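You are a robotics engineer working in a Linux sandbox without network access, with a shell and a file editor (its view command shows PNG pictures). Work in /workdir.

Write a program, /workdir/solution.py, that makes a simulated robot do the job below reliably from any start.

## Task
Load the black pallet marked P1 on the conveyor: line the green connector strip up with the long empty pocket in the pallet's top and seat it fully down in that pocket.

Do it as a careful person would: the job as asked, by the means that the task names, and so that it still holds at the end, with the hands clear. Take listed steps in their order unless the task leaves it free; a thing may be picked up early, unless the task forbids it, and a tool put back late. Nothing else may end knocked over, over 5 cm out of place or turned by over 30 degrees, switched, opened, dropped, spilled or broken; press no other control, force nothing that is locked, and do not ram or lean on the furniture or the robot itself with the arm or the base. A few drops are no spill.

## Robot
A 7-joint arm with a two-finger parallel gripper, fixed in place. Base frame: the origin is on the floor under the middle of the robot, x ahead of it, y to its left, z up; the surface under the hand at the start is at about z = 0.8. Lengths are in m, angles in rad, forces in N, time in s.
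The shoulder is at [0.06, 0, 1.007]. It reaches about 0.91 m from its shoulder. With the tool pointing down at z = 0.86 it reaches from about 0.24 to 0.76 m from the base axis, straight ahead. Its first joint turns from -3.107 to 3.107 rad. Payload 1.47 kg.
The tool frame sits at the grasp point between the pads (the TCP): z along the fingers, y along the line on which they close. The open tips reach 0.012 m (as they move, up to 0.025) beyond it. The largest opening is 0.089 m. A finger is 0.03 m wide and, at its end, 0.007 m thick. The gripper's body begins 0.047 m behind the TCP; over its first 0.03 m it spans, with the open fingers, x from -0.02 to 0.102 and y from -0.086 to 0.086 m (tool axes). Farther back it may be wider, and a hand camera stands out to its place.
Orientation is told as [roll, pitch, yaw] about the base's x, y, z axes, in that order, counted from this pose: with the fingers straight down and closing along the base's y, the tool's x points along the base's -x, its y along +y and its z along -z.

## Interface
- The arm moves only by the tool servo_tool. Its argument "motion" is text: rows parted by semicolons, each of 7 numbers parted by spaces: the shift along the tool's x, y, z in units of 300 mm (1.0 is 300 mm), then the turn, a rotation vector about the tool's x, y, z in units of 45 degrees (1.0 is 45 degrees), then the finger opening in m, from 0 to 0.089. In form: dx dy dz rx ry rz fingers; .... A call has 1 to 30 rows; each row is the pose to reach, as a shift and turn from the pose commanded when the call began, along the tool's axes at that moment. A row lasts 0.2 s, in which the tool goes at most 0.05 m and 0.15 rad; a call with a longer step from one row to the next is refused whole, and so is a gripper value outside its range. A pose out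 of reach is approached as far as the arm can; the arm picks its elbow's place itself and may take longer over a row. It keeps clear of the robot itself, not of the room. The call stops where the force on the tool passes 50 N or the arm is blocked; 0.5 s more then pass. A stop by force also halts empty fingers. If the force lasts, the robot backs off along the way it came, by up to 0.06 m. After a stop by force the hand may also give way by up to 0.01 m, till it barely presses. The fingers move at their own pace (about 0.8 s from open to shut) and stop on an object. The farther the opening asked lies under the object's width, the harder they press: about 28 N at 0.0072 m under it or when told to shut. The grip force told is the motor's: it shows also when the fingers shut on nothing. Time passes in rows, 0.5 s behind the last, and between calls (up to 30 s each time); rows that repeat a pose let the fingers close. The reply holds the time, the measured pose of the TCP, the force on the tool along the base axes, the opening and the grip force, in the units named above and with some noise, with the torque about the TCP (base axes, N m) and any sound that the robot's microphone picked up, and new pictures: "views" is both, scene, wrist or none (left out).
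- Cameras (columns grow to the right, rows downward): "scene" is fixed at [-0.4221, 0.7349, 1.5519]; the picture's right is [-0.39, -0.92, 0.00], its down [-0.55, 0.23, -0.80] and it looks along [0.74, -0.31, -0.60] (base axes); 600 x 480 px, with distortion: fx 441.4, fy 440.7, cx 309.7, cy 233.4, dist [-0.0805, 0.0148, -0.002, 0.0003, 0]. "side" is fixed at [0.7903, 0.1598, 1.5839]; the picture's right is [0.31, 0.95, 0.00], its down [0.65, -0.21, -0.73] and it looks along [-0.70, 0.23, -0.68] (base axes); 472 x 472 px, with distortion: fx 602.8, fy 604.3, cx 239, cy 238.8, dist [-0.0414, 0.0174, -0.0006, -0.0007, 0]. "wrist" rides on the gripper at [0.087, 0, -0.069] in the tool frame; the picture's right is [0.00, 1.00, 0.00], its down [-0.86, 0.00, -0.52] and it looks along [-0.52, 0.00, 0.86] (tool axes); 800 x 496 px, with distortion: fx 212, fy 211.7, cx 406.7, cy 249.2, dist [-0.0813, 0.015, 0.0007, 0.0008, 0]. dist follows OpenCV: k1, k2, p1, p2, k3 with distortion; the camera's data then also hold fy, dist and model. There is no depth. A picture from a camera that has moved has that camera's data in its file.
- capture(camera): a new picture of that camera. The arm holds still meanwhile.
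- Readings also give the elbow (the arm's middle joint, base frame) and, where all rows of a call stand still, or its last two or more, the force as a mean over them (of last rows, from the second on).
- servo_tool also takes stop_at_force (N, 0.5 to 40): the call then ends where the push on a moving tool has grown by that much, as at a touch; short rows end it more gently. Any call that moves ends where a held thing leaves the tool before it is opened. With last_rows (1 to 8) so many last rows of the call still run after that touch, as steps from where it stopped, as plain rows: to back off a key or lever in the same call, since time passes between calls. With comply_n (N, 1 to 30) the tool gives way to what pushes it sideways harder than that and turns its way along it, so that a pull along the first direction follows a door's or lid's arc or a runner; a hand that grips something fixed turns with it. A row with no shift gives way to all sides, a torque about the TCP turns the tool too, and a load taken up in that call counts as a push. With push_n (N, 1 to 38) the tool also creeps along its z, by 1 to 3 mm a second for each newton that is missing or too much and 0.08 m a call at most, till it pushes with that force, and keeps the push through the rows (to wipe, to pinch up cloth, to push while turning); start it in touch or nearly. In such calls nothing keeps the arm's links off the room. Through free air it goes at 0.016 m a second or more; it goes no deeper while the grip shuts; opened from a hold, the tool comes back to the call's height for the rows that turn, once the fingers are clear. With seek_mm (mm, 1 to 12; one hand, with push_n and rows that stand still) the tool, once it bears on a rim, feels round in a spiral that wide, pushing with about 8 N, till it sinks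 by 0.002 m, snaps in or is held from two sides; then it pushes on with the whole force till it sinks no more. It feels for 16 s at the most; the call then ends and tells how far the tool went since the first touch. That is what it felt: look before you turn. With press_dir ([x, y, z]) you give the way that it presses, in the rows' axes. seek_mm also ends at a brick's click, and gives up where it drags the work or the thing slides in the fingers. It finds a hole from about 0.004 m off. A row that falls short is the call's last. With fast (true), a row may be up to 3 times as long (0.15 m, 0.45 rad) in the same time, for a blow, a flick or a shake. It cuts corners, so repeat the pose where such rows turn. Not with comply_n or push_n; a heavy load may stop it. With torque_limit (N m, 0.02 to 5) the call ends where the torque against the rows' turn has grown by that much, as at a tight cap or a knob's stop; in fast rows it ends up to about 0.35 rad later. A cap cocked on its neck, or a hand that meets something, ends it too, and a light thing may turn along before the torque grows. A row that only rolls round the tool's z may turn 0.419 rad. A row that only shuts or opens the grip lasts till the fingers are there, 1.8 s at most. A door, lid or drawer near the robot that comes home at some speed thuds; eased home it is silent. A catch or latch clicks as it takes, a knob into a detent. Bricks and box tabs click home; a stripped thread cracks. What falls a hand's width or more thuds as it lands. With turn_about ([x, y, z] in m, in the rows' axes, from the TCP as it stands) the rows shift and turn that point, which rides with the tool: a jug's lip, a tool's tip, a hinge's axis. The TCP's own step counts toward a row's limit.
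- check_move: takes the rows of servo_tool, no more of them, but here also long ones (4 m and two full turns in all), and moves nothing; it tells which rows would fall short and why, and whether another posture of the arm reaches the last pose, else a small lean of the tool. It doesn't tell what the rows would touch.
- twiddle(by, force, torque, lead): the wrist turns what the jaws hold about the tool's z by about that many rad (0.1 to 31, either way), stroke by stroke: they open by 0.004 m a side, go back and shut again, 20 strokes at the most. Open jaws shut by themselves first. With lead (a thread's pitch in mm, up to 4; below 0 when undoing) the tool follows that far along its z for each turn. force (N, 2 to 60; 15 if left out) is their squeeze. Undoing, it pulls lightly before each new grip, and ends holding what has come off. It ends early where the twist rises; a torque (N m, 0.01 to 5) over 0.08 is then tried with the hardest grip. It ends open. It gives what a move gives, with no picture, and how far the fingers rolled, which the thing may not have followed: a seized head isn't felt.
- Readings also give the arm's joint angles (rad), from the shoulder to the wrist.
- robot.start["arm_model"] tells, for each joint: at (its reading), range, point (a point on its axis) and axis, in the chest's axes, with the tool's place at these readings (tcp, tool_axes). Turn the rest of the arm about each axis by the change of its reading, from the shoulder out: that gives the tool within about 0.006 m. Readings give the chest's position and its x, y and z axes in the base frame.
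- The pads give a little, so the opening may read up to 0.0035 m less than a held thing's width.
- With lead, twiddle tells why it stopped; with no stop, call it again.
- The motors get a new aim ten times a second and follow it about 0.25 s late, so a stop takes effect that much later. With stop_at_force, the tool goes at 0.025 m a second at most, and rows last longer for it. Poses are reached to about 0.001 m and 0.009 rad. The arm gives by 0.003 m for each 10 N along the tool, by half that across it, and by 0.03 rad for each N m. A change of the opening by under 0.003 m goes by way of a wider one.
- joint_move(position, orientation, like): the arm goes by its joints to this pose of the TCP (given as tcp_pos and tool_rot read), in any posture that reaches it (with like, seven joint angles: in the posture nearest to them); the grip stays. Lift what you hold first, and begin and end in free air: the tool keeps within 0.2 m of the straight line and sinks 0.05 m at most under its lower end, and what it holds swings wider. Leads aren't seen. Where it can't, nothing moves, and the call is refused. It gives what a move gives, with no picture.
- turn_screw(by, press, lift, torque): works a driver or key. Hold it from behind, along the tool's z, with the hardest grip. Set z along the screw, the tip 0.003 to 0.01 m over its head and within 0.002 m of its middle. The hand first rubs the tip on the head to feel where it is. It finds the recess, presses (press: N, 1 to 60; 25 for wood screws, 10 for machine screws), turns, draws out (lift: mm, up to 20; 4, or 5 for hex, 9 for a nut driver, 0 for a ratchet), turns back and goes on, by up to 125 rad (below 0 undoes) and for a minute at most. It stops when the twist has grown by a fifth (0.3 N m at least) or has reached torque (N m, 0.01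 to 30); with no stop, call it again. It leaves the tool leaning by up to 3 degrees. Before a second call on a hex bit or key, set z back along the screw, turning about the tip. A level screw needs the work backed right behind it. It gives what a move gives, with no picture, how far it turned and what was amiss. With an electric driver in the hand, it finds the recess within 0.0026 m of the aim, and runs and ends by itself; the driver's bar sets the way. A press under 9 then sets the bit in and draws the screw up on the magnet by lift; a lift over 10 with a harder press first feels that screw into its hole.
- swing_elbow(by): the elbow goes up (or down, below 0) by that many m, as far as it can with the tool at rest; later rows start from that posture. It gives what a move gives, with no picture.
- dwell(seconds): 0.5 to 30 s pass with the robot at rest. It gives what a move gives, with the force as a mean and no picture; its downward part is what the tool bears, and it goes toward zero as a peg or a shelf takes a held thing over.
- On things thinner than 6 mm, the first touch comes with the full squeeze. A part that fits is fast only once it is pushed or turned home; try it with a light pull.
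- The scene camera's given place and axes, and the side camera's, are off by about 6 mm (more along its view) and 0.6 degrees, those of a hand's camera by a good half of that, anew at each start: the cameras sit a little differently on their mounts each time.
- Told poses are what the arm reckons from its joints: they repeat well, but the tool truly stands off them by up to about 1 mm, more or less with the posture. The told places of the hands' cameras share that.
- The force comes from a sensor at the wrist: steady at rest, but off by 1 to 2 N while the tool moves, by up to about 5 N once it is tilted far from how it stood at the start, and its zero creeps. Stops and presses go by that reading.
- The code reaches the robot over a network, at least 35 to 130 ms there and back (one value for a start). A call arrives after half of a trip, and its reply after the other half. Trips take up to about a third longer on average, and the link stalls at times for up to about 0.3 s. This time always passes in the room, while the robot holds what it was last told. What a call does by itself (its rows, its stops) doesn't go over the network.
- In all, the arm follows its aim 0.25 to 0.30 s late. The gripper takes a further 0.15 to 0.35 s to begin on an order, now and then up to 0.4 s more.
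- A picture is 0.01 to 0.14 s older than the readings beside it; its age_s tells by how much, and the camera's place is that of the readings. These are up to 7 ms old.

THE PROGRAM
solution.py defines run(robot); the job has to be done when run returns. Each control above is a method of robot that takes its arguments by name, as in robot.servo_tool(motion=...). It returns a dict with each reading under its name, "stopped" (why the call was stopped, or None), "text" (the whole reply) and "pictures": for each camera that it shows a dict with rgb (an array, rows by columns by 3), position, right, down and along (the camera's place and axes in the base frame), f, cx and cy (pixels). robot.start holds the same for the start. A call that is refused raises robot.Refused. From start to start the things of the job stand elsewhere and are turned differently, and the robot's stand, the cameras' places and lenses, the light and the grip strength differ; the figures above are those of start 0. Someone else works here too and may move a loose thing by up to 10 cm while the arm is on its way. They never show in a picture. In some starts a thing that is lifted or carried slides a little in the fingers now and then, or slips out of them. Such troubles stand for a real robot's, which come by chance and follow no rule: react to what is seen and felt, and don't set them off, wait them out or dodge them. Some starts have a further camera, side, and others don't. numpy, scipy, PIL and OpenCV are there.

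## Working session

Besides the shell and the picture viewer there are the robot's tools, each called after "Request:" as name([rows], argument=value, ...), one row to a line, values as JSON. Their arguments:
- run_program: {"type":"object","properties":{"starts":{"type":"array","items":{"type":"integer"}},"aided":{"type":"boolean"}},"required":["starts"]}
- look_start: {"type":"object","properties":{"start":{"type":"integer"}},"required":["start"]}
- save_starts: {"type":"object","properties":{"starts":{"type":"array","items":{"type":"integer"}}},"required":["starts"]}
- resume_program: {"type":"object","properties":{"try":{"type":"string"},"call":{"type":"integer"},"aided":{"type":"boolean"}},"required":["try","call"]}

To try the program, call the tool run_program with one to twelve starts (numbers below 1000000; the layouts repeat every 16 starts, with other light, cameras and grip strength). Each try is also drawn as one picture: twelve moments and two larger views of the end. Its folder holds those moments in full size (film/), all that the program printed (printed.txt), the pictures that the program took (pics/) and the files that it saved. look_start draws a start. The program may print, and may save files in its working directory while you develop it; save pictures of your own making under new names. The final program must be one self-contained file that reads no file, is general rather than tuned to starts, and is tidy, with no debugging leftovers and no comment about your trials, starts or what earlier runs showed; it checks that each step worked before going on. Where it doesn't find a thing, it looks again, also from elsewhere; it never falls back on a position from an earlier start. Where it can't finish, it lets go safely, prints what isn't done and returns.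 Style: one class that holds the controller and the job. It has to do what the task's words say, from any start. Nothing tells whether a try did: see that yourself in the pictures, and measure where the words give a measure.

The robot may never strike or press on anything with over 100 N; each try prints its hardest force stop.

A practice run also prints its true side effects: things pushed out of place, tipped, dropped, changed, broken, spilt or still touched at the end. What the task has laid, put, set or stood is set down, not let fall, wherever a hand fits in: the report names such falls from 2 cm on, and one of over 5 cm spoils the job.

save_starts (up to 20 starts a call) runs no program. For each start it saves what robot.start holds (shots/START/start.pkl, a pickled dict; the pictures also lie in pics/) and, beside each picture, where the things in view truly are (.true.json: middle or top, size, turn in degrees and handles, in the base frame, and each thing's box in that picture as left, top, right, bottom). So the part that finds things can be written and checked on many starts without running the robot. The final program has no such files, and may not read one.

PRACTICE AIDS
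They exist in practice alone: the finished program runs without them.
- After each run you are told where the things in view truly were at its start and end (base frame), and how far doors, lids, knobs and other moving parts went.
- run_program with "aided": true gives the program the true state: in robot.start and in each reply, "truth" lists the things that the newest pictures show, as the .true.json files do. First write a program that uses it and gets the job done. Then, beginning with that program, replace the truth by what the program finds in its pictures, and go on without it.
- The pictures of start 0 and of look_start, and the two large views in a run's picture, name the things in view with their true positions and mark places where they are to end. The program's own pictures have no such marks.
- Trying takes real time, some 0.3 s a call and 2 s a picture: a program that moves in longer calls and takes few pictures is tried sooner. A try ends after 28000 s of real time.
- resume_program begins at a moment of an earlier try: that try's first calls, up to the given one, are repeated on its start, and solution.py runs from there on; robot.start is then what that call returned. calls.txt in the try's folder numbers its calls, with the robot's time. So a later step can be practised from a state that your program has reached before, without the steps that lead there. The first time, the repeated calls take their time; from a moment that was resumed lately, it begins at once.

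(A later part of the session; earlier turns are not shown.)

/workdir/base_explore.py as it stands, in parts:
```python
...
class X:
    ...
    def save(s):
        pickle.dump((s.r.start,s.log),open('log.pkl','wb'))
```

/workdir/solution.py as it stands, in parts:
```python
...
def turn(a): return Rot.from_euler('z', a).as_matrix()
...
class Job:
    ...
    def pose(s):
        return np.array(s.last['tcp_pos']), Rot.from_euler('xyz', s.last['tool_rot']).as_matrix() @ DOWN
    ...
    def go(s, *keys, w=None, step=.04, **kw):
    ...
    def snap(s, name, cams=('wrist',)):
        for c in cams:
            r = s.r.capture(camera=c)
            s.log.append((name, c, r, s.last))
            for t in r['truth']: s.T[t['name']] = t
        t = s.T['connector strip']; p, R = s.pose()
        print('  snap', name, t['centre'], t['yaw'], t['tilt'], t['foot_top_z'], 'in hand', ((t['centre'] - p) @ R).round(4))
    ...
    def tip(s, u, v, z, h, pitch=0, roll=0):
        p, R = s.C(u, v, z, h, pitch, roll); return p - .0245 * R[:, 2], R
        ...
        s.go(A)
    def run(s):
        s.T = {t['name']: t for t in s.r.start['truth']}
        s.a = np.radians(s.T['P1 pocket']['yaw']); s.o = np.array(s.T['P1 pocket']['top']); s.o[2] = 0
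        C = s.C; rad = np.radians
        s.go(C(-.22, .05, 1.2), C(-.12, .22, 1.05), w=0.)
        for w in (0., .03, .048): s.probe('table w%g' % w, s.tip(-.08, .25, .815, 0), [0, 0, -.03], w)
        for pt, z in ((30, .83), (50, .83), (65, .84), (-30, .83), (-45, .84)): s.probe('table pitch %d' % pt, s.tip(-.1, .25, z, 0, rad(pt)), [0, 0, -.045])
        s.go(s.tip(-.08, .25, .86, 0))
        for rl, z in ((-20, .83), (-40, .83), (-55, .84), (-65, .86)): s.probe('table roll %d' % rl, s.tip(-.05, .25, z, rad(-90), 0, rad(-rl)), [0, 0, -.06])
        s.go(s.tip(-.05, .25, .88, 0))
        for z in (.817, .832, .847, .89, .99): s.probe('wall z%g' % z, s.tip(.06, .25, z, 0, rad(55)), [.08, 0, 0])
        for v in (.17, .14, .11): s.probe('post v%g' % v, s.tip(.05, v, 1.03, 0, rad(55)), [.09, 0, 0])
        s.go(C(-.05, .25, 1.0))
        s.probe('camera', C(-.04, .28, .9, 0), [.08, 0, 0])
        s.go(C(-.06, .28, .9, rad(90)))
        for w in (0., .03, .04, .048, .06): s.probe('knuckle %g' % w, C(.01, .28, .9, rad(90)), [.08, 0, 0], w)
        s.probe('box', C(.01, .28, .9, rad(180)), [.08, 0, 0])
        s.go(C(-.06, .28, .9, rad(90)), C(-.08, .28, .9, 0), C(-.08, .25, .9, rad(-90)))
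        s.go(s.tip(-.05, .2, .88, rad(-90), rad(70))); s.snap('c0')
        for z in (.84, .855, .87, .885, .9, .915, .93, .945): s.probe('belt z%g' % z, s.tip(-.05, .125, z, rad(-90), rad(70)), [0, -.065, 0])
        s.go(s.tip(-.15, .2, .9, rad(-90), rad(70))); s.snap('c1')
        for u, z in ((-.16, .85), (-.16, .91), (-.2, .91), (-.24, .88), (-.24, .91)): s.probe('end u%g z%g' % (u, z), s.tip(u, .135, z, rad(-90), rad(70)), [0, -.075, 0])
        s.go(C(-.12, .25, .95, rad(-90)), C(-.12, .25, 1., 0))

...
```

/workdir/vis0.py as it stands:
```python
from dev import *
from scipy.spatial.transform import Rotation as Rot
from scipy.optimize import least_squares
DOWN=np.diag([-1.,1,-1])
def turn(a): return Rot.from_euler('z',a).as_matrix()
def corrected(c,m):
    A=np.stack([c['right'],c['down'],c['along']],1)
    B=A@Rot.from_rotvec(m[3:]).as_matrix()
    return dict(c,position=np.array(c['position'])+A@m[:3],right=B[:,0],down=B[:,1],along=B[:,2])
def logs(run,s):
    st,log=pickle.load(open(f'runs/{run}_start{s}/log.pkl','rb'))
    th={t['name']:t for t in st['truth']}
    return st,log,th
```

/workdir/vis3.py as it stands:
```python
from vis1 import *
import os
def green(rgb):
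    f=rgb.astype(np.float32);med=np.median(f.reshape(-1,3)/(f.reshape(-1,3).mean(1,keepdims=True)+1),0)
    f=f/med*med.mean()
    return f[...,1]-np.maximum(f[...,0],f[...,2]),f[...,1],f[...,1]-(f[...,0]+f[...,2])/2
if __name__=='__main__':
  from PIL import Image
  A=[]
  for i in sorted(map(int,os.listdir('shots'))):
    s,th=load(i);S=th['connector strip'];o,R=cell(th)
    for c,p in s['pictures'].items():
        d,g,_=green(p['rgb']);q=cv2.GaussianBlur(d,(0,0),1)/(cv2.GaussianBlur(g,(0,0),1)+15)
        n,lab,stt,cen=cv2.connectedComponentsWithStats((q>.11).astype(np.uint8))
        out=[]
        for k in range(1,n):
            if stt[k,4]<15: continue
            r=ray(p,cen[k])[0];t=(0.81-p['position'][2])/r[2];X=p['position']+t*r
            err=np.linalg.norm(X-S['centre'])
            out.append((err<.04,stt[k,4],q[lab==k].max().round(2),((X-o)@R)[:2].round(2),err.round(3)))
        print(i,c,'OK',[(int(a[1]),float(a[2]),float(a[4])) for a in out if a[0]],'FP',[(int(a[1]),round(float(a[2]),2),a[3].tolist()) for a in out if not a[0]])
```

Request:
run_program(starts=[21], aided=true)

```text
start 21: the program ran to its end; ended at 283 s after 136 calls; force stops 0; side effects: none; picture: runs/005_start21/film.png
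truly, at the start (base frame, m): connector strip middle [0.345, 0.38, 0.807], turned -132.0 degrees; P1 pocket top [0.588, 0.059, 0.98], turned 0.0 degrees
truly, at the end (base frame, m): connector strip middle [0.345, 0.38, 0.807], turned -132.0 degrees; P1 pocket top [0.588, 0.059, 0.98], turned 0.0 degrees; left end switch plunger middle [0.375, 0.067, 0.954], slid to -0.0 (shut 0.0, open 0.004); workpiece pallet middle [0.58, 0.066, 0.959], turned 0.0 degrees
truly, parts that move: press lever turns from 0 (shut) to 100 (open) degrees: -0 at the start, -0 to -0 on the way, -0 at the end; tester lid turns from 0 (shut) to 100 (open) degrees: -0 at the start, -0 to -0 on the way, -0 at the end; left end switch plunger slides from 0 (shut) to 4 (open) mm: -0 at the start, -0 to -0 on the way, -0 at the end
03] lead [0.1016 0.1629 1.0426] [0.015 0.007 0.024] w 0.0
post v0.14 hit tip [0.0809 0.1407 1.0305] lead [0.0895 0.1337 1.0428] [0.015 0.007 0.024] w 0.0
post v0.11 hit tip [0.0806 0.1104 1.0305] lead [0.0893 0.1035 1.0428] [0.015 0.007 0.024] w 0.0
camera hit tip [-0.0068  0.2794  0.876 ] lead [0.1051 0.2942 0.9837] [ 0.112 -0.015 -0.083] w 0.0
knuckle 0 hit tip [0.0494 0.2795 0.8759] lead [0.1086 0.2914 1.0706] [ 0.012  0.06  -0.17 ] w 0.0
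knuckle 0.03 hit tip [0.0354 0.2799 0.8752] lead [0.1003 0.2878 0.9419] [ 0.008  0.065 -0.042] w 0.0295
knuckle 0.04 hit tip [0.0316 0.2799 0.8758] lead [0.1002 0.2723 0.9426] [-0.008  0.069 -0.042] w 0.0396
knuckle 0.048 hit tip [0.0287 0.2796 0.8762] lead [0.1002 0.2873 0.9431] [ 0.008  0.072 -0.042] w 0.048
knuckle 0.06 hit tip [0.0238 0.2806 0.8761] lead [0.1002 0.2728 0.9654] [-0.008  0.076 -0.065] w 0.06
box hit tip [0.0463 0.28   0.8754] lead [0.1041 0.2965 0.9721] [-0.058  0.017 -0.072] w 0.0
  snap c0 [0.345, 0.38, 0.807] -132.0 0 [0.8, 0.815] in hand [-0.1105  0.1918 -0.0641]
belt z0.84 free tip [-0.0494  0.06    0.8394] lead [-0.0425  0.0548  0.8535] [ 0.015 -0.007  0.024] w 0.0
belt z0.855 hit tip [-0.0491  0.0754  0.8559] lead [-0.0422  0.0702  0.87  ] [ 0.015 -0.007  0.024] w 0.0
belt z0.87 hit tip [-0.049   0.0795  0.8708] lead [-0.0559  0.0743  0.8849] [0.015 0.007 0.024] w 0.0
belt z0.885 hit tip [-0.0497  0.0795  0.8857] lead [-0.0566  0.0743  0.8998] [0.015 0.007 0.024] w 0.0
belt z0.9 hit tip [-0.05    0.0795  0.9003] lead [-0.057   0.0743  0.9144] [0.015 0.007 0.024] w 0.0
belt z0.915 hit tip [-0.0497  0.0856  0.9159] lead [-0.0566  0.0806  0.9301] [0.015 0.007 0.024] w 0.0
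belt z0.93 hit tip [-0.0501  0.0855  0.9302] lead [-0.0572  0.0803  0.9442] [0.015 0.007 0.024] w 0.0
belt z0.945 hit tip [-0.0505  0.0799  0.9456] lead [-0.0435  0.0747  0.9597] [ 0.015 -0.007  0.024] w 0.0
  snap c1 [0.345, 0.38, 0.807] -132.0 0 [0.8, 0.815] in hand [-0.1276  0.0928 -0.0591]
end u-0.16 z0.85 hit tip [-0.1604  0.0793  0.8501] lead [-0.1534  0.0741  0.8642] [ 0.015 -0.007  0.024] w 0.0
end u-0.16 z0.91 hit tip [-0.16    0.0829  0.9097] lead [-0.167   0.0778  0.9238] [0.015 0.007 0.024] w 0.0
end u-0.2 z0.91 hit tip [-0.2002  0.0835  0.9099] lead [-0.2073  0.0783  0.924 ] [0.015 0.007 0.024] w 0.0
end u-0.24 z0.88 hit tip [-0.2397  0.086   0.8802] lead [-0.2328  0.0808  0.8944] [ 0.015 -0.007  0.024] w 0.0
end u-0.24 z0.91 hit tip [-0.24    0.0831  0.9104] lead [-0.247   0.0779  0.9245] [0.015 0.007 0.024] w 0.0
```

```bash
cd /workdir; head -22 runs/005_start21/printed.txt; cat > /tmp/a.py <<'E'
import sys; sys.path.insert(0,'/workdir')
from vis0 import *
from PIL import Image
st,log,th=logs('005',21)
im=np.vstack([r['pictures'][c]['rgb'] for n,c,r,l in log]).astype(float)
Image.fromarray((255*(im/255)**.7).astype(np.uint8)).resize((1200,1488),Image.BICUBIC).save('/tmp/o.png')
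E
python /tmp/a.py
```

```text
table w0 hit tip [-0.0802  0.2502  0.799 ] lead [-0.0652  0.2571  0.799 ] [ 0.015 -0.007  0.024] w 0.0
table w0.03 hit tip [-0.0801  0.2507  0.7995] lead [-0.0952  0.2726  0.7999] [-0.015 -0.022  0.024] w 0.03
table w0.048 hit tip [-0.0802  0.2502  0.7978] lead [-0.0654  0.2813  0.7991] [ 0.015 -0.031  0.023] w 0.048
table pitch 30 hit tip [-0.0998  0.2509  0.8065] lead [-0.1129  0.2579  0.7991] [-0.015 -0.007  0.024] w 0.0
table pitch 50 hit tip [-0.0999  0.2506  0.8106] lead [-0.1096  0.2576  0.7991] [-0.015 -0.007  0.024] w 0.0
table pitch 65 hit tip [-0.1005  0.25    0.813 ] lead [-0.1069  0.2431  0.7994] [-0.015  0.007  0.024] w 0.0
table pitch -30 hit tip [-0.1002  0.2499  0.8066] lead [-0.0872  0.2429  0.7991] [0.015 0.007 0.024] w 0.0
  early stopped in row 3: the arm was blocked (hand on something out
table pitch -45 hit tip [-0.1232  0.2507  0.8263] lead [-0.1115  0.2577  0.8169] [ 0.015 -0.007  0.024] w 0.0
table roll -20 hit tip [-0.0506  0.2501  0.8005] lead [-0.0572  0.265   0.798 ] [-0.015  0.007  0.024] w 0.0
table roll -40 hit tip [-0.0498  0.2498  0.8028] lead [-0.0552  0.2348  0.7982] [0.015 0.007 0.024] w 0.0
table roll -55 hit tip [-0.0497  0.2498  0.806 ] lead [-0.1351  0.2579  0.8001] [-0.008  0.054 -0.042] w 0.0
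table roll -65 hit tip [-0.0502  0.2506  0.8203] lead [-0.1333  0.2582  0.7995] [-0.008  0.054 -0.042] w 0.0
wall z0.817 hit tip [0.0926 0.2499 0.8171] lead [0.1012 0.2569 0.8294] [ 0.015 -0.007  0.024] w 0.0
wall z0.832 hit tip [0.0926 0.2506 0.8328] lead [0.1013 0.2575 0.8451] [ 0.015 -0.007  0.024] w 0.0
wall z0.847 hit tip [0.0927 0.2498 0.8469] lead [0.1013 0.2568 0.8592] [ 0.015 -0.007  0.024] w 0.0
wall z0.89 hit tip [0.0926 0.2505 0.8908] lead [0.1013 0.2435 0.9031] [0.015 0.007 0.024] w 0.0
wall z0.99 hit tip [0.0929 0.2506 0.9892] lead [0.1015 0.2576 1.0016] [ 0.015 -0.007  0.024] w 0.0
post v0.17 hit tip [0.0929 0.1699 1.0303] lead [0.1016 0.1629 1.0426] [0.015 0.007 0.024] w 0.0
post v0.14 hit tip [0.0809 0.1407 1.0305] lead [0.0895 0.1337 1.0428] [0.015 0.007 0.024] w 0.0
post v0.11 hit tip [0.0806 0.1104 1.0305] lead [0.0893 0.1035 1.0428] [0.015 0.007 0.024] w 0.0
camera hit tip [-0.0068  0.2794  0.876 ] lead [0.1051 0.2942 0.9837] [ 0.112 -0.015 -0.083] w 0.0
```

View /tmp/o.png

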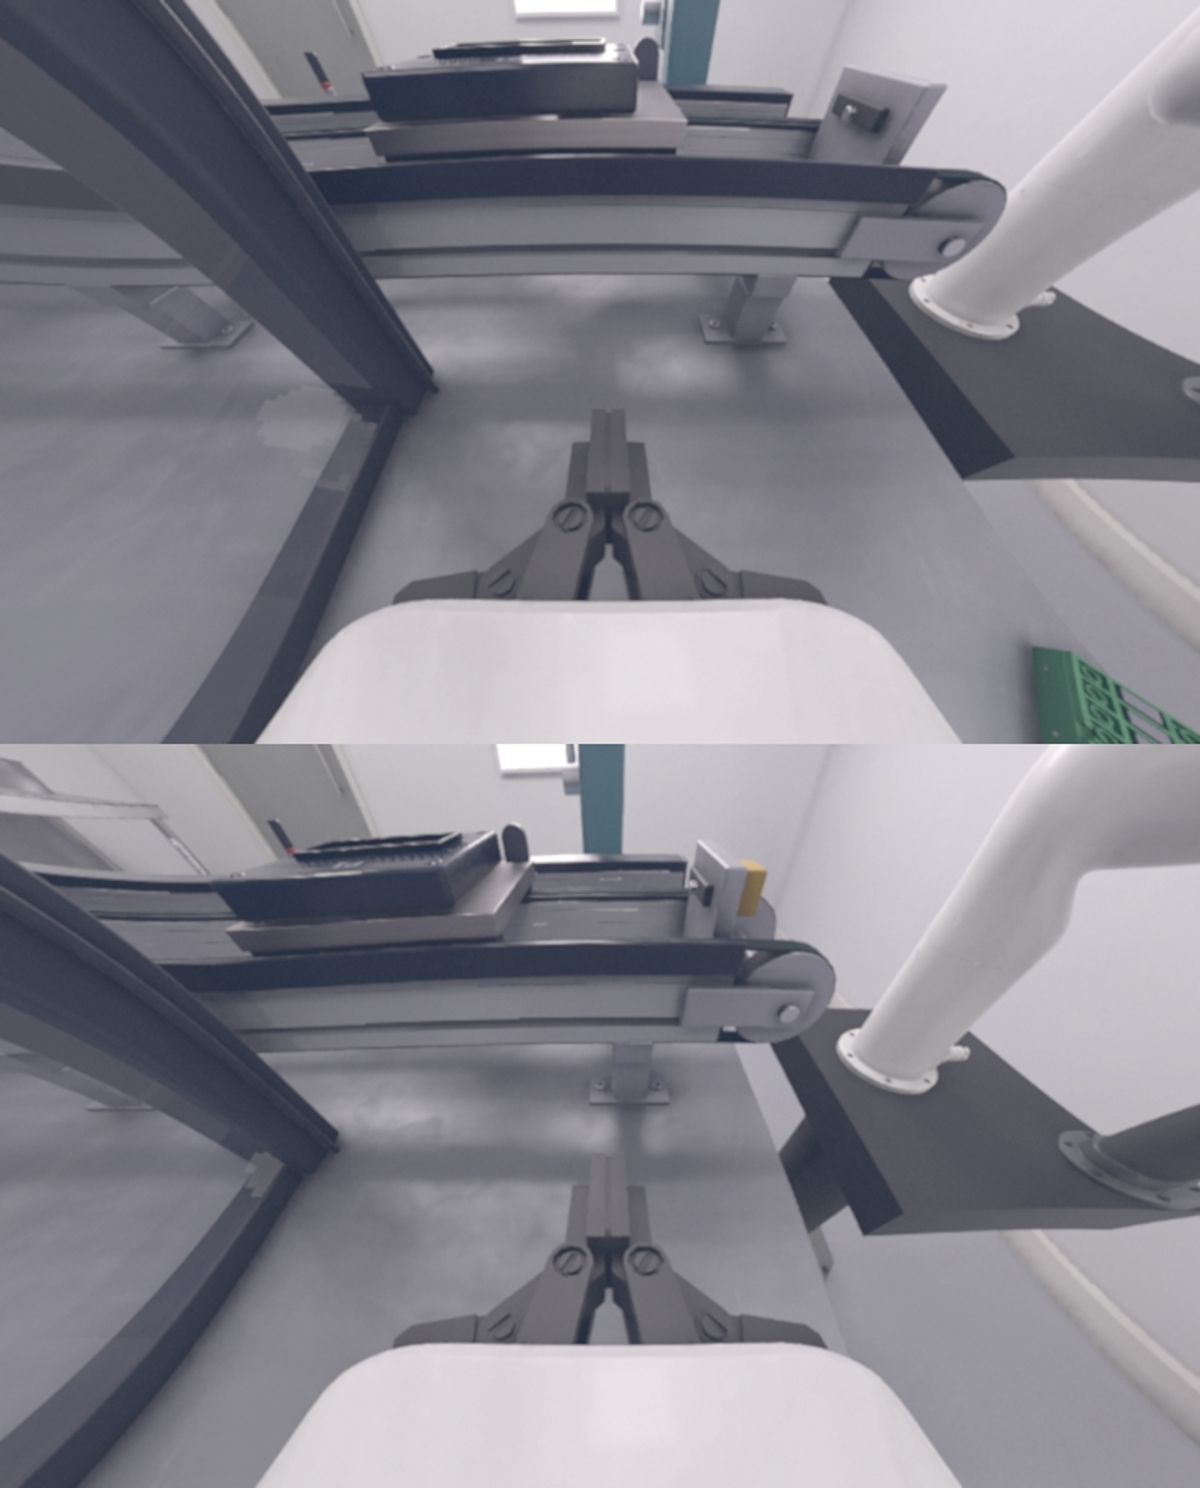

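```bash
cd /workdir; python - <<'E'
src=open('solution.py').read()
src=src[:src.index('    def run(s):')]
src+='''
    def drag(s, h, pitch, roll, d, off=0., force=6):
        s.snap('a')
        S = s.T['connector strip']; c = (np.array(S['centre']) + off * turn(np.radians(S['yaw']))[:, 0] - s.o) @ turn(s.a)
        A = s.tip(c[0], c[1], .835, h, pitch, roll)
        s.go((A[0] + [0, 0, .04], A[1]), A, w=0.); s.snap('b')
        S = s.T['connector strip']; c = (np.array(S['centre']) + off * turn(np.radians(S['yaw']))[:, 0] - s.o) @ turn(s.a)
        A = s.tip(c[0], c[1], .835, h, pitch, roll)
        s.go(A)
        s.go((A[0] - [0, 0, .03], A[1]), step=.003, stop_at_force=3); p, R = s.pose()
        print('touch', s.last['force'], p.round(4))
        d = turn(s.a) @ d
        s.go((p, R), push_n=force, press_dir=list(-R[2])); print('push', s.last['force'], s.pose()[0].round(4))
        p, R = s.pose()
        s.go((p + d, R), step=.006, push_n=force, press_dir=list(-R[2])); print('drag', d.round(3), s.last['force'], s.pose()[0].round(4), s.last['time_s'])
        s.go((p + d + [0, 0, .05], R)); s.snap('c')
    def run(s):
        s.T = {t['name']: t for t in s.r.start['truth']}
        s.a = np.radians(s.T['P1 pocket']['yaw']); s.o = np.array(s.T['P1 pocket']['top']); s.o[2] = 0
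        C = s.C; rad = np.radians
        s.go(C(-.22, .15, 1.2), C(-.12, .25, 1.05), C(-.1, .35, .95, rad(90)), w=0.)
        s.drag(rad(90), 0, rad(-15), [-.06, 0, 0])
        s.go(C(-.1, .35, .92, 0))
        s.drag(0, rad(45), 0, [-.05, 0, 0])
        s.drag(0, 0, 0, [0, -.05, 0])
        s.drag(0, 0, rad(45), [0, .05, 0], .03)
        s.drag(0, rad(-25), 0, [-.05, 0, 0], -.03)
        s.go(C(-.12, .25, 1., 0))

def run(robot):
    j = Job(robot)
    try: j.run()
    finally: pickle.dump((robot.start, j.log), open('log.pkl', 'wb'))
'''
open('solution.py','w').write(src)
E
```

```text
(no output)
```

Request:
run_program(starts=[18], aided=true)

```text
start 18: the program ran to its end; ended at 66 s after 50 calls; force stops 0; side effects: none; picture: runs/006_start18/film.png
truly, at the start (base frame, m): connector strip middle [0.629, 0.047, 0.807], turned -100.0 degrees; P1 pocket top [0.588, -0.341, 0.98], turned 0.0 degrees
truly, at the end (base frame, m): connector strip middle [0.47, 0.109, 0.807], turned -140.0 degrees; P1 pocket top [0.588, -0.341, 0.98], turned 0.0 degrees; left end switch plunger middle [0.375, -0.333, 0.954], slid to -0.0 (shut 0.0, open 0.004); workpiece pallet middle [0.58, -0.334, 0.959], turned 0.0 degrees
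truly, parts that move: left end switch plunger slides from 0 (shut) to 4 (open) mm: -0 at the start, -0 to -0 on the way, -0 at the end
  snap a [0.629, 0.047, 0.807] -100.0 0 [0.8, 0.815] in hand [0.0374 0.141  0.1432]
  snap b [0.587, 0.072, 0.807] -107.0 0 [0.8, 0.815] in hand [ 0.0252 -0.0484  0.0399]
touch [-0.2, -0.3, -0.1] [0.581  0.0718 0.8288]
push [0.2, -0.2, 0.0] [0.581  0.072  0.8265]
drag [-0.06  0.    0.  ] [4.0, 0.2, 6.0] [0.5248 0.0723 0.8242] 19.4
  snap c [0.52, 0.11, 0.807] -141.0 0 [0.8, 0.815] in hand [ 0.0386 -0.0138  0.063 ]
  snap a [0.52, 0.11, 0.807] -141.0 0 [0.8, 0.815] in hand [ 0.0318 -0.1008  0.1141]
  snap b [0.52, 0.11, 0.807] -141.0 0 [0.8, 0.815] in hand [-0.0199  0.001   0.0442]
touch [0.1, -0.3, 0.6] [0.5027 0.1099 0.8423]
push [-1.0, -0.6, 4.2] [0.503  0.1101 0.8422]
drag [-0.05  0.    0.  ] [2.3, -0.6, 5.9] [0.4554 0.1098 0.8422] 32.3
  snap c [0.469, 0.11, 0.807] -140.0 0 [0.8, 0.815] in hand [-0.044  -0.0011  0.0716]
  snap a [0.469, 0.11, 0.807] -140.0 0 [0.8, 0.815] in hand [-0.044  -0.0011  0.0716]
  snap b [0.469, 0.11, 0.807] -140.0 0 [0.8, 0.815] in hand [-0.0011  0.0003  0.0523]
touch [-0.2, 0.1, 0.7] [0.4689 0.1103 0.8391]
push [-1.0, -0.1, 4.4] [0.469  0.1102 0.8391]
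drag [ 0.   -0.05  0.  ] [-0.3, 2.0, 6.4] [0.4698 0.0611 0.839 ] 41.9
  snap c [0.469, 0.06, 0.807] -140.0 0 [0.8, 0.815] in hand [ 0.0008 -0.0008  0.0794]
  snap a [0.469, 0.06, 0.807] -140.0 0 [0.8, 0.815] in hand [ 0.0008 -0.0008  0.0794]
  snap b [0.469, 0.06, 0.807] -140.0 0 [0.8, 0.815] in hand [0.0231 0.0058 0.058 ]
touch [-0.1, 0.1, 0.8] [0.4461 0.0231 0.8356]
push [-0.7, 0.3, 4.4] [0.4461 0.0231 0.8354]
drag [0.   0.05 0.  ] [-0.7, -2.1, 6.1] [0.4472 0.0716 0.8355] 51.3
  snap c [0.47, 0.109, 0.807] -140.0 0 [0.8, 0.815] in hand [0.024  0.0302 0.0779]
  snap a [0.47, 0.109, 0.807] -140.0 0 [0.8, 0.815] in hand [0.024  0.0302 0.0779]
  snap b [0.47, 0.109, 0.807] -140.0 0 [0.8, 0.815] in hand [0.0226 0.0206 0.0815]
touch [0.1, -0.4, 0.1] [0.4671 0.1192 0.8724]
push [-0.3, -0.1, -0.1] [0.4669 0.1193 0.8704]
drag [-0.05  0.    0.  ] [0.0, 0.0, -0.1] [0.4174 0.1191 0.848 ] 63.2
  snap c [0.47, 0.109, 0.807] -140.0 0 [0.8, 0.815] in hand [0.0907 0.0209 0.0848]
```

```bash
cd /workdir; cut -c1-110 runs/006_start18/printed.txt | head -14
```

```text
  snap a [0.629, 0.047, 0.807] -100.0 0 [0.8, 0.815] in hand [0.0374 0.141  0.1432]
  snap b [0.587, 0.072, 0.807] -107.0 0 [0.8, 0.815] in hand [ 0.0252 -0.0484  0.0399]
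touch [-0.2, -0.3, -0.1] [0.581  0.0718 0.8288]
push [0.2, -0.2, 0.0] [0.581  0.072  0.8265]
drag [-0.06  0.    0.  ] [4.0, 0.2, 6.0] [0.5248 0.0723 0.8242] 19.4
  snap c [0.52, 0.11, 0.807] -141.0 0 [0.8, 0.815] in hand [ 0.0386 -0.0138  0.063 ]
  snap a [0.52, 0.11, 0.807] -141.0 0 [0.8, 0.815] in hand [ 0.0318 -0.1008  0.1141]
  snap b [0.52, 0.11, 0.807] -141.0 0 [0.8, 0.815] in hand [-0.0199  0.001   0.0442]
touch [0.1, -0.3, 0.6] [0.5027 0.1099 0.8423]
push [-1.0, -0.6, 4.2] [0.503  0.1101 0.8422]
drag [-0.05  0.    0.  ] [2.3, -0.6, 5.9] [0.4554 0.1098 0.8422] 32.3
  snap c [0.469, 0.11, 0.807] -140.0 0 [0.8, 0.815] in hand [-0.044  -0.0011  0.0716]
  snap a [0.469, 0.11, 0.807] -140.0 0 [0.8, 0.815] in hand [-0.044  -0.0011  0.0716]
  snap b [0.469, 0.11, 0.807] -140.0 0 [0.8, 0.815] in hand [-0.0011  0.0003  0.0523]
```

```bash
cd /workdir; tail -12 runs/006_start18/calls.txt | cut -c1-260; python - <<'E'
from vis0 import *
st,log,th=logs('006',18)
for n,c,r,l in log[-4:]: print(n,l['text'][:700],'\n')
E
```

```text
39 52.4 s servo_tool
40 52.5 s capture
41 52.5 s capture
42 55.2 s servo_tool
43 55.3 s capture
44 57.0 s servo_tool
45 60.1 s servo_tool
46 60.8 s servo_tool
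47 63.2 s servo_tool
48 64.2 s servo_tool
49 64.2 s capture
50 66.0 s servo_tool
c time_s: 52.4
tcp_pos: [0.446, 0.075, 0.8833]
tool_rot: [-0.788, 0.002, -3.138]
force: [-0.1, -0.1, 0.3]
ft_torque: [-0.01, 0.0, -0.02]
width: 0.0
grip_force: 16.9
joint angles: [-2.663, -0.744, 2.169, 2.051, -1.895, -1.536, 1.963]
elbow: [0.2749, 0.0629, 1.203]
joints allow a turn about the tool's z of: [1.047, -5.061]
chest position: [-0.0, -0.0, 1.007]
chest axes: [[1.0, 0.0, 0.0], [0.0, 1.0, 0.0], [0.0, 0.0, 1.0]] 

a time_s: 52.4
tcp_pos: [0.446, 0.075, 0.8833]
tool_rot: [-0.788, 0.002, -3.138]
force: [-0.1, -0.1, 0.3]
ft_torque: [-0.01, 0.0, -0.02]
width: 0.0
grip_force: 16.9
joint angles: [-2.663, -0.744, 2.169, 2.051, -1.895, -1.536, 1.963]
elbow: [0.2749, 0.0629, 1.203]
joints allow a turn about the tool's z of: [1.047, -5.061]
chest position: [-0.0, -0.0, 1.007]
chest axes: [[1.0, 0.0, 0.0], [0.0, 1.0, 0.0], [0.0, 0.0, 1.0]] 

b time_s: 55.2
tcp_pos: [0.4755, 0.112, 0.8938]
tool_rot: [-0.213, -0.327, -3.121]
force: [-0.1, 0.0, -0.1]
ft_torque: [-0.01, -0.01, -0.01]
width: 0.0
grip_force: 16.4
joint angles: [-2.459, -0.946, 2.105, 1.429, -2.26, -1.621, 2.709]
elbow: [0.2851, 0.1252, 1.1569]
out of reach, approached as far as the arm can: row 7 (row 7: joint 6, 7 at its end (1 is at the shoulder); short by 0.008 m and 0.087 rad)
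joints allow a turn about the tool's z of: [0.349, -6.109]
the forearm leant on something, up to 35 N
chest position: [-0.0, -0.0, 1.007]
chest axes: [[1.0, 0.0, 0.0], [0.0, 1.0, 0.0], [0.0, 0.0, 1.0]]
hardest press of base, trunk or arm so far: 32 N
stops so far: 1
stopped in row 7: the arm w 

c time_s: 64.2
tcp_pos: [0.4165, 0.1193, 0.9205]
tool_rot: [-0.12, -0.368, -3.136]
force: [0.0, 0.0, -0.2]
ft_torque: [0.01, 0.04, 0.0]
width: 0.0
grip_force: 16.7
joint angles: [-2.227, -0.819, 1.988, 1.662, -2.388, -1.592, 2.737]
elbow: [0.2369, 0.152, 1.192]
joints allow a turn about the tool's z of: [0.349, -6.283]
chest position: [-0.0001, -0.0, 1.007]
chest axes: [[1.0, 0.0, 0.0001], [0.0, 1.0, 0.0], [-0.0001, 0.0, 1.0]]
hardest press of base, trunk or arm so far: 58 N
stops so far: 3 
```

```bash
cd /workdir; python - <<'E'
from vis0 import *
for run,s in (('006',18),('005',21),('004',10),('004',0),('004',1)):
    st,log,th=logs(run,s);print(run,s,st['joint angles'])
    seen=None
    for n,c,r,l in log:
        if l is seen: continue
        seen=l
        R=Rot.from_euler('xyz',l['tool_rot']).as_matrix()@DOWN
        print('  ',n,np.round(l['tcp_pos'],2),'z',R[:,2].round(2),np.round(l['joint angles'],2),np.round(l['elbow'],2))
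E
```

```text
006 18 [1.011, -0.407, -0.23, 1.424, -0.105, 2.112, -2.398]
   a [0.49 0.01 0.95] z [-0.  0. -1.] [ 0.34 -0.12 -0.31  2.22 -0.04  1.04 -1.52] [ 0.08 -0.01  1.3 ]
   b [0.62 0.05 0.86] z [ 0.26 -0.   -0.97] [ 0.39  0.31 -0.31  2.08  0.13  0.5  -1.57] [0.19 0.04 1.27]
   c [0.52 0.07 0.87] z [ 0.25 -0.   -0.97] [ 0.51 -0.02 -0.35  2.45 -0.11  0.47 -1.31] [0.11 0.01 1.3 ]
   a [0.49 0.01 0.92] z [-0.  0. -1.] [ 0.38 -0.09 -0.35  2.27 -0.03  0.96  0.05] [ 0.09 -0.01  1.3 ]
   b [0.5  0.11 0.85] z [ 0.71  0.   -0.71] [-0.2   0.    0.41  2.51 -2.34  0.2   2.5 ] [0.11 0.01 1.3 ]
   c [0.45 0.11 0.89] z [ 0.7  -0.   -0.71] [-0.26 -0.3   0.45  2.66 -2.17  0.03  2.38] [0.03 0.03 1.3 ]
   b [0.47 0.11 0.86] z [ 0.  0. -1.] [-2.05 -0.88  1.83  1.83 -2.22 -1.21  2.62] [0.21 0.18 1.18]
   c [0.47 0.06 0.89] z [ 0. -0. -1.] [-2.11 -0.84  1.76  1.85 -2.26 -1.25  2.51] [0.22 0.17 1.2 ]
   b [0.45 0.02 0.85] z [ 0.    0.7  -0.71] [-2.83 -0.85  2.22  1.99 -1.91 -1.56  1.85] [0.3  0.03 1.18]
   c [0.45 0.08 0.88] z [-0.    0.71 -0.71] [-2.66 -0.74  2.17  2.05 -1.9  -1.54  1.96] [0.27 0.06 1.2 ]
   b [0.48 0.11 0.89] z [-0.32  0.2  -0.93] [-2.46 -0.95  2.1   1.43 -2.26 -1.62  2.71] [0.29 0.13 1.16]
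   c [0.42 0.12 0.92] z [-0.36  0.12 -0.93] [-2.23 -0.82  1.99  1.66 -2.39 -1.59  2.74] [0.24 0.15 1.19]
005 21 [1.164, -0.339, -0.052, 1.393, -0.019, 2.089, -2.037]
   c0 [0.54 0.28 0.89] z [-0.   -0.94 -0.35] [ 0.89  1.42 -0.09  0.35 -0.82  2.26  2.16] [0.25 0.23 1.  ]
   c1 [0.44 0.28 0.91] z [-0.   -0.94 -0.34] [ 0.99  0.88 -0.03  1.21 -0.65  2.1   2.53] [0.2  0.22 1.15]
004 10 [1.011, -0.38, -0.278, 1.342, -0.124, 2.162, -2.461]
   p0 [0.43 0.37 1.1 ] z [ 0.  0. -1.] [ 0.6   0.18  0.22  1.44 -0.04  1.52  0.03] [0.14 0.07 1.29]
   p1 [0.45 0.39 1.03] z [-0. -0. -1.] [ 0.6   0.27  0.22  1.52 -0.06  1.35  0.04] [0.16 0.08 1.28]
   p2 [0.48 0.38 1.03] z [ 0.  0. -1.] [ 0.49  0.32  0.29  1.47 -0.09  1.37 -0.8 ] [0.18 0.08 1.27]
   p3 [0.43 0.43 1.03] z [ 0.  0. -1.] [ 0.72  0.32  0.16  1.46 -0.05  1.37  0.9 ] [0.16 0.1  1.27]
   p4 [0.46 0.4  1.02] z [ 0.31  0.31 -0.9 ] [ 0.62 -0.01  0.17  2.06 -0.    0.64  0.  ] [0.1  0.04 1.3 ]
   s0 [0.24 0.49 1.05] z [ 0.  0. -1.] [ 0.88  0.17  0.38  1.61 -0.06  1.37  0.48] [0.11 0.09 1.29]
   s1 [0.03 0.76 0.88] z [-0.43  0.38 -0.82] [ 1.16  0.97  0.58  1.17  0.04  0.73 -1.01] [0.14 0.26 1.14]
   s2 [0.02 0.78 0.85] z [-0.43  0.38 -0.82] [ 1.23  1.06  0.56  1.05  0.02  0.73 -0.99] [0.13 0.27 1.11]
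   s3 [0.   0.78 0.83] z [-0.42  0.39 -0.82] [ 1.27  1.13  0.55  0.99  0.01  0.71 -0.99] [0.12 0.28 1.09]
   h0 [0.03 0.76 0.88] z [-0.43  0.38 -0.82] [ 1.17  0.97  0.58  1.16  0.04  0.74 -1.  ] [0.14 0.26 1.14]
   h1 [0.44 0.39 1.04] z [ 0.4   0.41 -0.82] [ 2.14 -0.52 -1.23  2.2  -0.9   0.65  0.62] [ 0.17 -0.08  1.27]
   h2 [0.47 0.41 1.02] z [ 0.41  0.4  -0.82] [ 2.4  -0.43 -1.5   2.09 -0.85  0.58  0.59] [ 0.18 -0.04  1.28]
   h3 [0.47 0.41 1.01] z [ 0.4   0.41 -0.82] [ 2.42 -0.44 -1.53  2.1  -0.85  0.55  0.59] [ 0.19 -0.04  1.27]
   h4 [0.47 0.41 1.01] z [ 0.4   0.41 -0.82] [ 2.4  -0.43 -1.53  2.12 -0.86  0.54  0.6 ] [ 0.18 -0.04  1.27]
   r0 [0.47 0.41 1.01] z [ 0.4   0.41 -0.82] [ 2.4  -0.43 -1.53  2.12 -0.86  0.54  0.6 ] [ 0.18 -0.04  1.27]
   r1 [0.45 0.39 1.04] z [ 0.  0. -1.] [ 3.01 -0.58 -1.86  1.47 -0.56  1.5   0.36] [0.24 0.03 1.24]
   r2 [0.44 0.42 1.04] z [ 0.01 -0.   -1.  ] [ 3.06 -0.8  -1.64  1.39 -0.81  1.65  1.22] [0.28 0.03 1.21]
004 0 [0.712, -0.19, 0.003, 1.339, 0.0, 1.995, -2.426]
   p0 [0.4  0.34 1.1 ] z [-0. -0. -1.] [ 0.36 -0.    0.43  1.66  0.    1.48 -0.  ] [0.1  0.04 1.3 ]
   p1 [0.42 0.36 1.03] z [ 0.  0. -1.] [ 0.37  0.09  0.44  1.76 -0.04  1.3   0.04] [0.12 0.05 1.29]
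   p2 [0.45 0.34 1.03] z [ 0.  0. -1.] [ 0.3   0.14  0.45  1.71 -0.06  1.3  -0.82] [0.14 0.05 1.29]
   p3 [0.4  0.39 1.03] z [ 0.   -0.01 -1.  ] [ 0.48  0.14  0.41  1.7  -0.06  1.31  0.92] [0.13 0.06 1.29]
   p4 [0.42 0.36 1.02] z [ 0.31  0.31 -0.9 ] [ 0.48 -0.18  0.3   2.24  0.09  0.62 -0.07] [0.05 0.01 1.3 ]
   s0 [0.2  0.46 1.05] z [-0.  0. -1.] [ 0.69 -0.01  0.57  1.81  0.    1.34  0.48] [0.07 0.05 1.3 ]
   s1 [0.05 0.66 0.89] z [-0. -0. -1.] [ 1.18  0.84  0.67  1.19 -0.5   1.28 -0.22] [0.12 0.24 1.17]
   s2 [0.05 0.66 0.85] z [-0. -0. -1.] [ 1.18  0.87  0.65  1.24 -0.52  1.2  -0.2 ] [0.13 0.24 1.16]
   s3 [0.06 0.66 0.83] z [ 0.01 -0.   -1.  ] [ 1.18  0.9   0.63  1.26 -0.54  1.15 -0.19] [0.13 0.25 1.16]
   h0 [0.05 0.66 0.89] z [ 0. -0. -1.] [ 1.19  0.84  0.66  1.19 -0.5   1.27 -0.22] [0.12 0.24 1.17]
   h1 [0.41 0.35 1.04] z [-0.  0. -1.] [ 0.46  0.06  0.33  1.77 -0.01  1.31  0.01] [0.11 0.04 1.3 ]
   h2 [0.44 0.39 1.02] z [ 0. -0. -1.] [ 0.49  0.24  0.34  1.61 -0.08  1.31  0.06] [0.16 0.07 1.28]
   h3 [0.44 0.38 1.01] z [-0.01  0.   -1.  ] [ 0.49  0.24  0.34  1.62 -0.08  1.3   0.05] [0.16 0.07 1.28]
   h4 [0.44 0.38 1.01] z [ 0.  0. -1.] [ 0.49  0.24  0.34  1.63 -0.08  1.28  0.06] [0.16 0.07 1.28]
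   r0 [0.44 0.38 1.01] z [ 0. -0. -1.] [ 0.49  0.24  0.34  1.63 -0.08  1.28  0.06] [0.16 0.07 1.28]
   r1 [0.42 0.36 1.04] z [ 0.  0. -1.] [ 0.46  0.08  0.34  1.74 -0.03  1.32  0.02] [0.12 0.05 1.29]
   r2 [0.4  0.39 1.04] z [ 0.  0. -1.] [ 0.55  0.13  0.34  1.68 -0.04  1.34  0.91] [0.13 0.06 1.29]
004 1 [0.965, -0.257, -0.297, 1.396, -0.082, 1.99, -2.498]
   p0 [0.32 0.48 1.1 ] z [ 0. -0. -1.] [ 0.82  0.27  0.32  1.32 -0.09  1.56  0.34] [0.14 0.1  1.28]
   p1 [0.35 0.5  1.03] z [-0.  0. -1.] [ 0.81  0.36  0.31  1.41 -0.1   1.39  0.34] [0.15 0.12 1.26]
   p2 [0.38 0.48 1.03] z [ 0.   -0.01 -1.  ] [ 0.73  0.38  0.34  1.4  -0.13  1.4  -0.52] [0.16 0.12 1.26]
   p3 [0.33 0.53 1.03] z [-0.  0. -1.] [ 0.98  0.43  0.17  1.3  -0.06  1.42  1.16] [0.15 0.15 1.25]
   p4 [0.35 0.51 1.02] z [ 0.31  0.31 -0.9 ] [ 0.89  0.07  0.2   1.97 -0.24  0.68  0.45] [0.1  0.06 1.3 ]
   s0 [0.13 0.6  1.05] z [-0.  0. -1.] [ 1.22  0.49  0.35  1.16 -0.16  1.51  0.75] [0.11 0.18 1.24]
   s1 [0.16 0.73 0.89] z [ 0.04  0.26 -0.97] [ 1.12  0.92  0.57  1.1  -0.55  0.99 -1.29] [0.15 0.25 1.15]
   s2 [0.16 0.74 0.86] z [ 0.04  0.26 -0.97] [ 1.14  1.    0.55  1.04 -0.56  0.96 -1.29] [0.15 0.26 1.13]
   s3 [0.16 0.75 0.83] z [ 0.05  0.26 -0.97] [ 1.16  1.05  0.53  1.   -0.58  0.94 -1.28] [0.15 0.26 1.11]
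   h0 [0.16 0.73 0.88] z [ 0.05  0.25 -0.97] [ 1.12  0.92  0.56  1.1  -0.55  0.99 -1.28] [0.15 0.25 1.15]
   h1 [0.34 0.49 1.04] z [-0. -0. -1.] [ 0.9   0.32  0.19  1.43 -0.06  1.4   0.3 ] [0.14 0.12 1.27]
   h2 [0.37 0.53 1.02] z [ 0.  0. -1.] [ 0.92  0.51  0.18  1.2  -0.09  1.44  0.3 ] [0.17 0.15 1.24]
   h3 [0.37 0.53 1.02] z [-0. -0. -1.] [ 0.91  0.51  0.18  1.21 -0.09  1.43  0.29] [0.17 0.15 1.24]
   h4 [0.37 0.53 1.01] z [ 0.  0. -1.] [ 0.91  0.51  0.18  1.22 -0.09  1.42  0.3 ] [0.17 0.15 1.24]
   r0 [0.37 0.53 1.01] z [ 0.  0. -1.] [ 0.91  0.51  0.18  1.22 -0.09  1.42  0.3 ] [0.17 0.15 1.24]
   r1 [0.35 0.5  1.04] z [ 0.  0. -1.] [ 0.9   0.35  0.19  1.39 -0.07  1.41  0.3 ] [0.14 0.12 1.26]
   r2 [0.33 0.53 1.04] z [ 0.  0. -1.] [ 1.03  0.43  0.11  1.26 -0.04  1.45  1.15] [0.14 0.15 1.25]
```

```bash
cd /workdir; cat > /tmp/a.py <<'E'
import sys; sys.path.insert(0,'/workdir')
from vis4 import *
from PIL import Image
tiles=[]
for run,s,names in (('004',0,'s0 s1 s3 h1 h3 r1'),('004',1,'s0 s1 s3 h1 h3 r1'),('004',2,'s0 s1 s3 h1 h3 r1'),('004',13,'s0 s1 s3 h0 lost'),('004',15,'s0 s1'),('004',10,'s0 s1 s3 h3 r2')):
    st,log,th=logs(run,s)
    for n in names.split():
        r=[r for m,c,r,l in log if m==n and c=='wrist'][-1];cam=r['pictures']['wrist']
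        S=[t for t in r['truth'] if t['name']=='connector strip']
        d,g,_=green(cam['rgb']);q=cv2.GaussianBlur(d,(0,0),1)/(cv2.GaussianBlur(g,(0,0),1)+15)
        y,x=np.unravel_index(cv2.GaussianBlur(q,(0,0),8).argmax(),q.shape)
        h=45 if n in('s0','lost') else 100
        crop=lambda a:cv2.resize(cv2.getRectSubPix(a,(int(1.4*h),2*h),(float(x),float(y))),(140,200),interpolation=cv2.INTER_CUBIC)
        rgb=(255*(crop(np.ascontiguousarray(cam['rgb']))/255)**.7).astype(np.uint8)
        tiles.append(np.hstack([rgb,np.dstack([np.clip(crop(q)*900+30,0,255).astype(np.uint8)]*3)]))
while len(tiles)%6: tiles.append(0*tiles[0])
Image.fromarray(np.vstack([np.hstack(tiles[i:i+6]) for i in range(0,len(tiles),6)])).save('/tmp/o.png')
E
python /tmp/a.py
```

```text
(no output)
```

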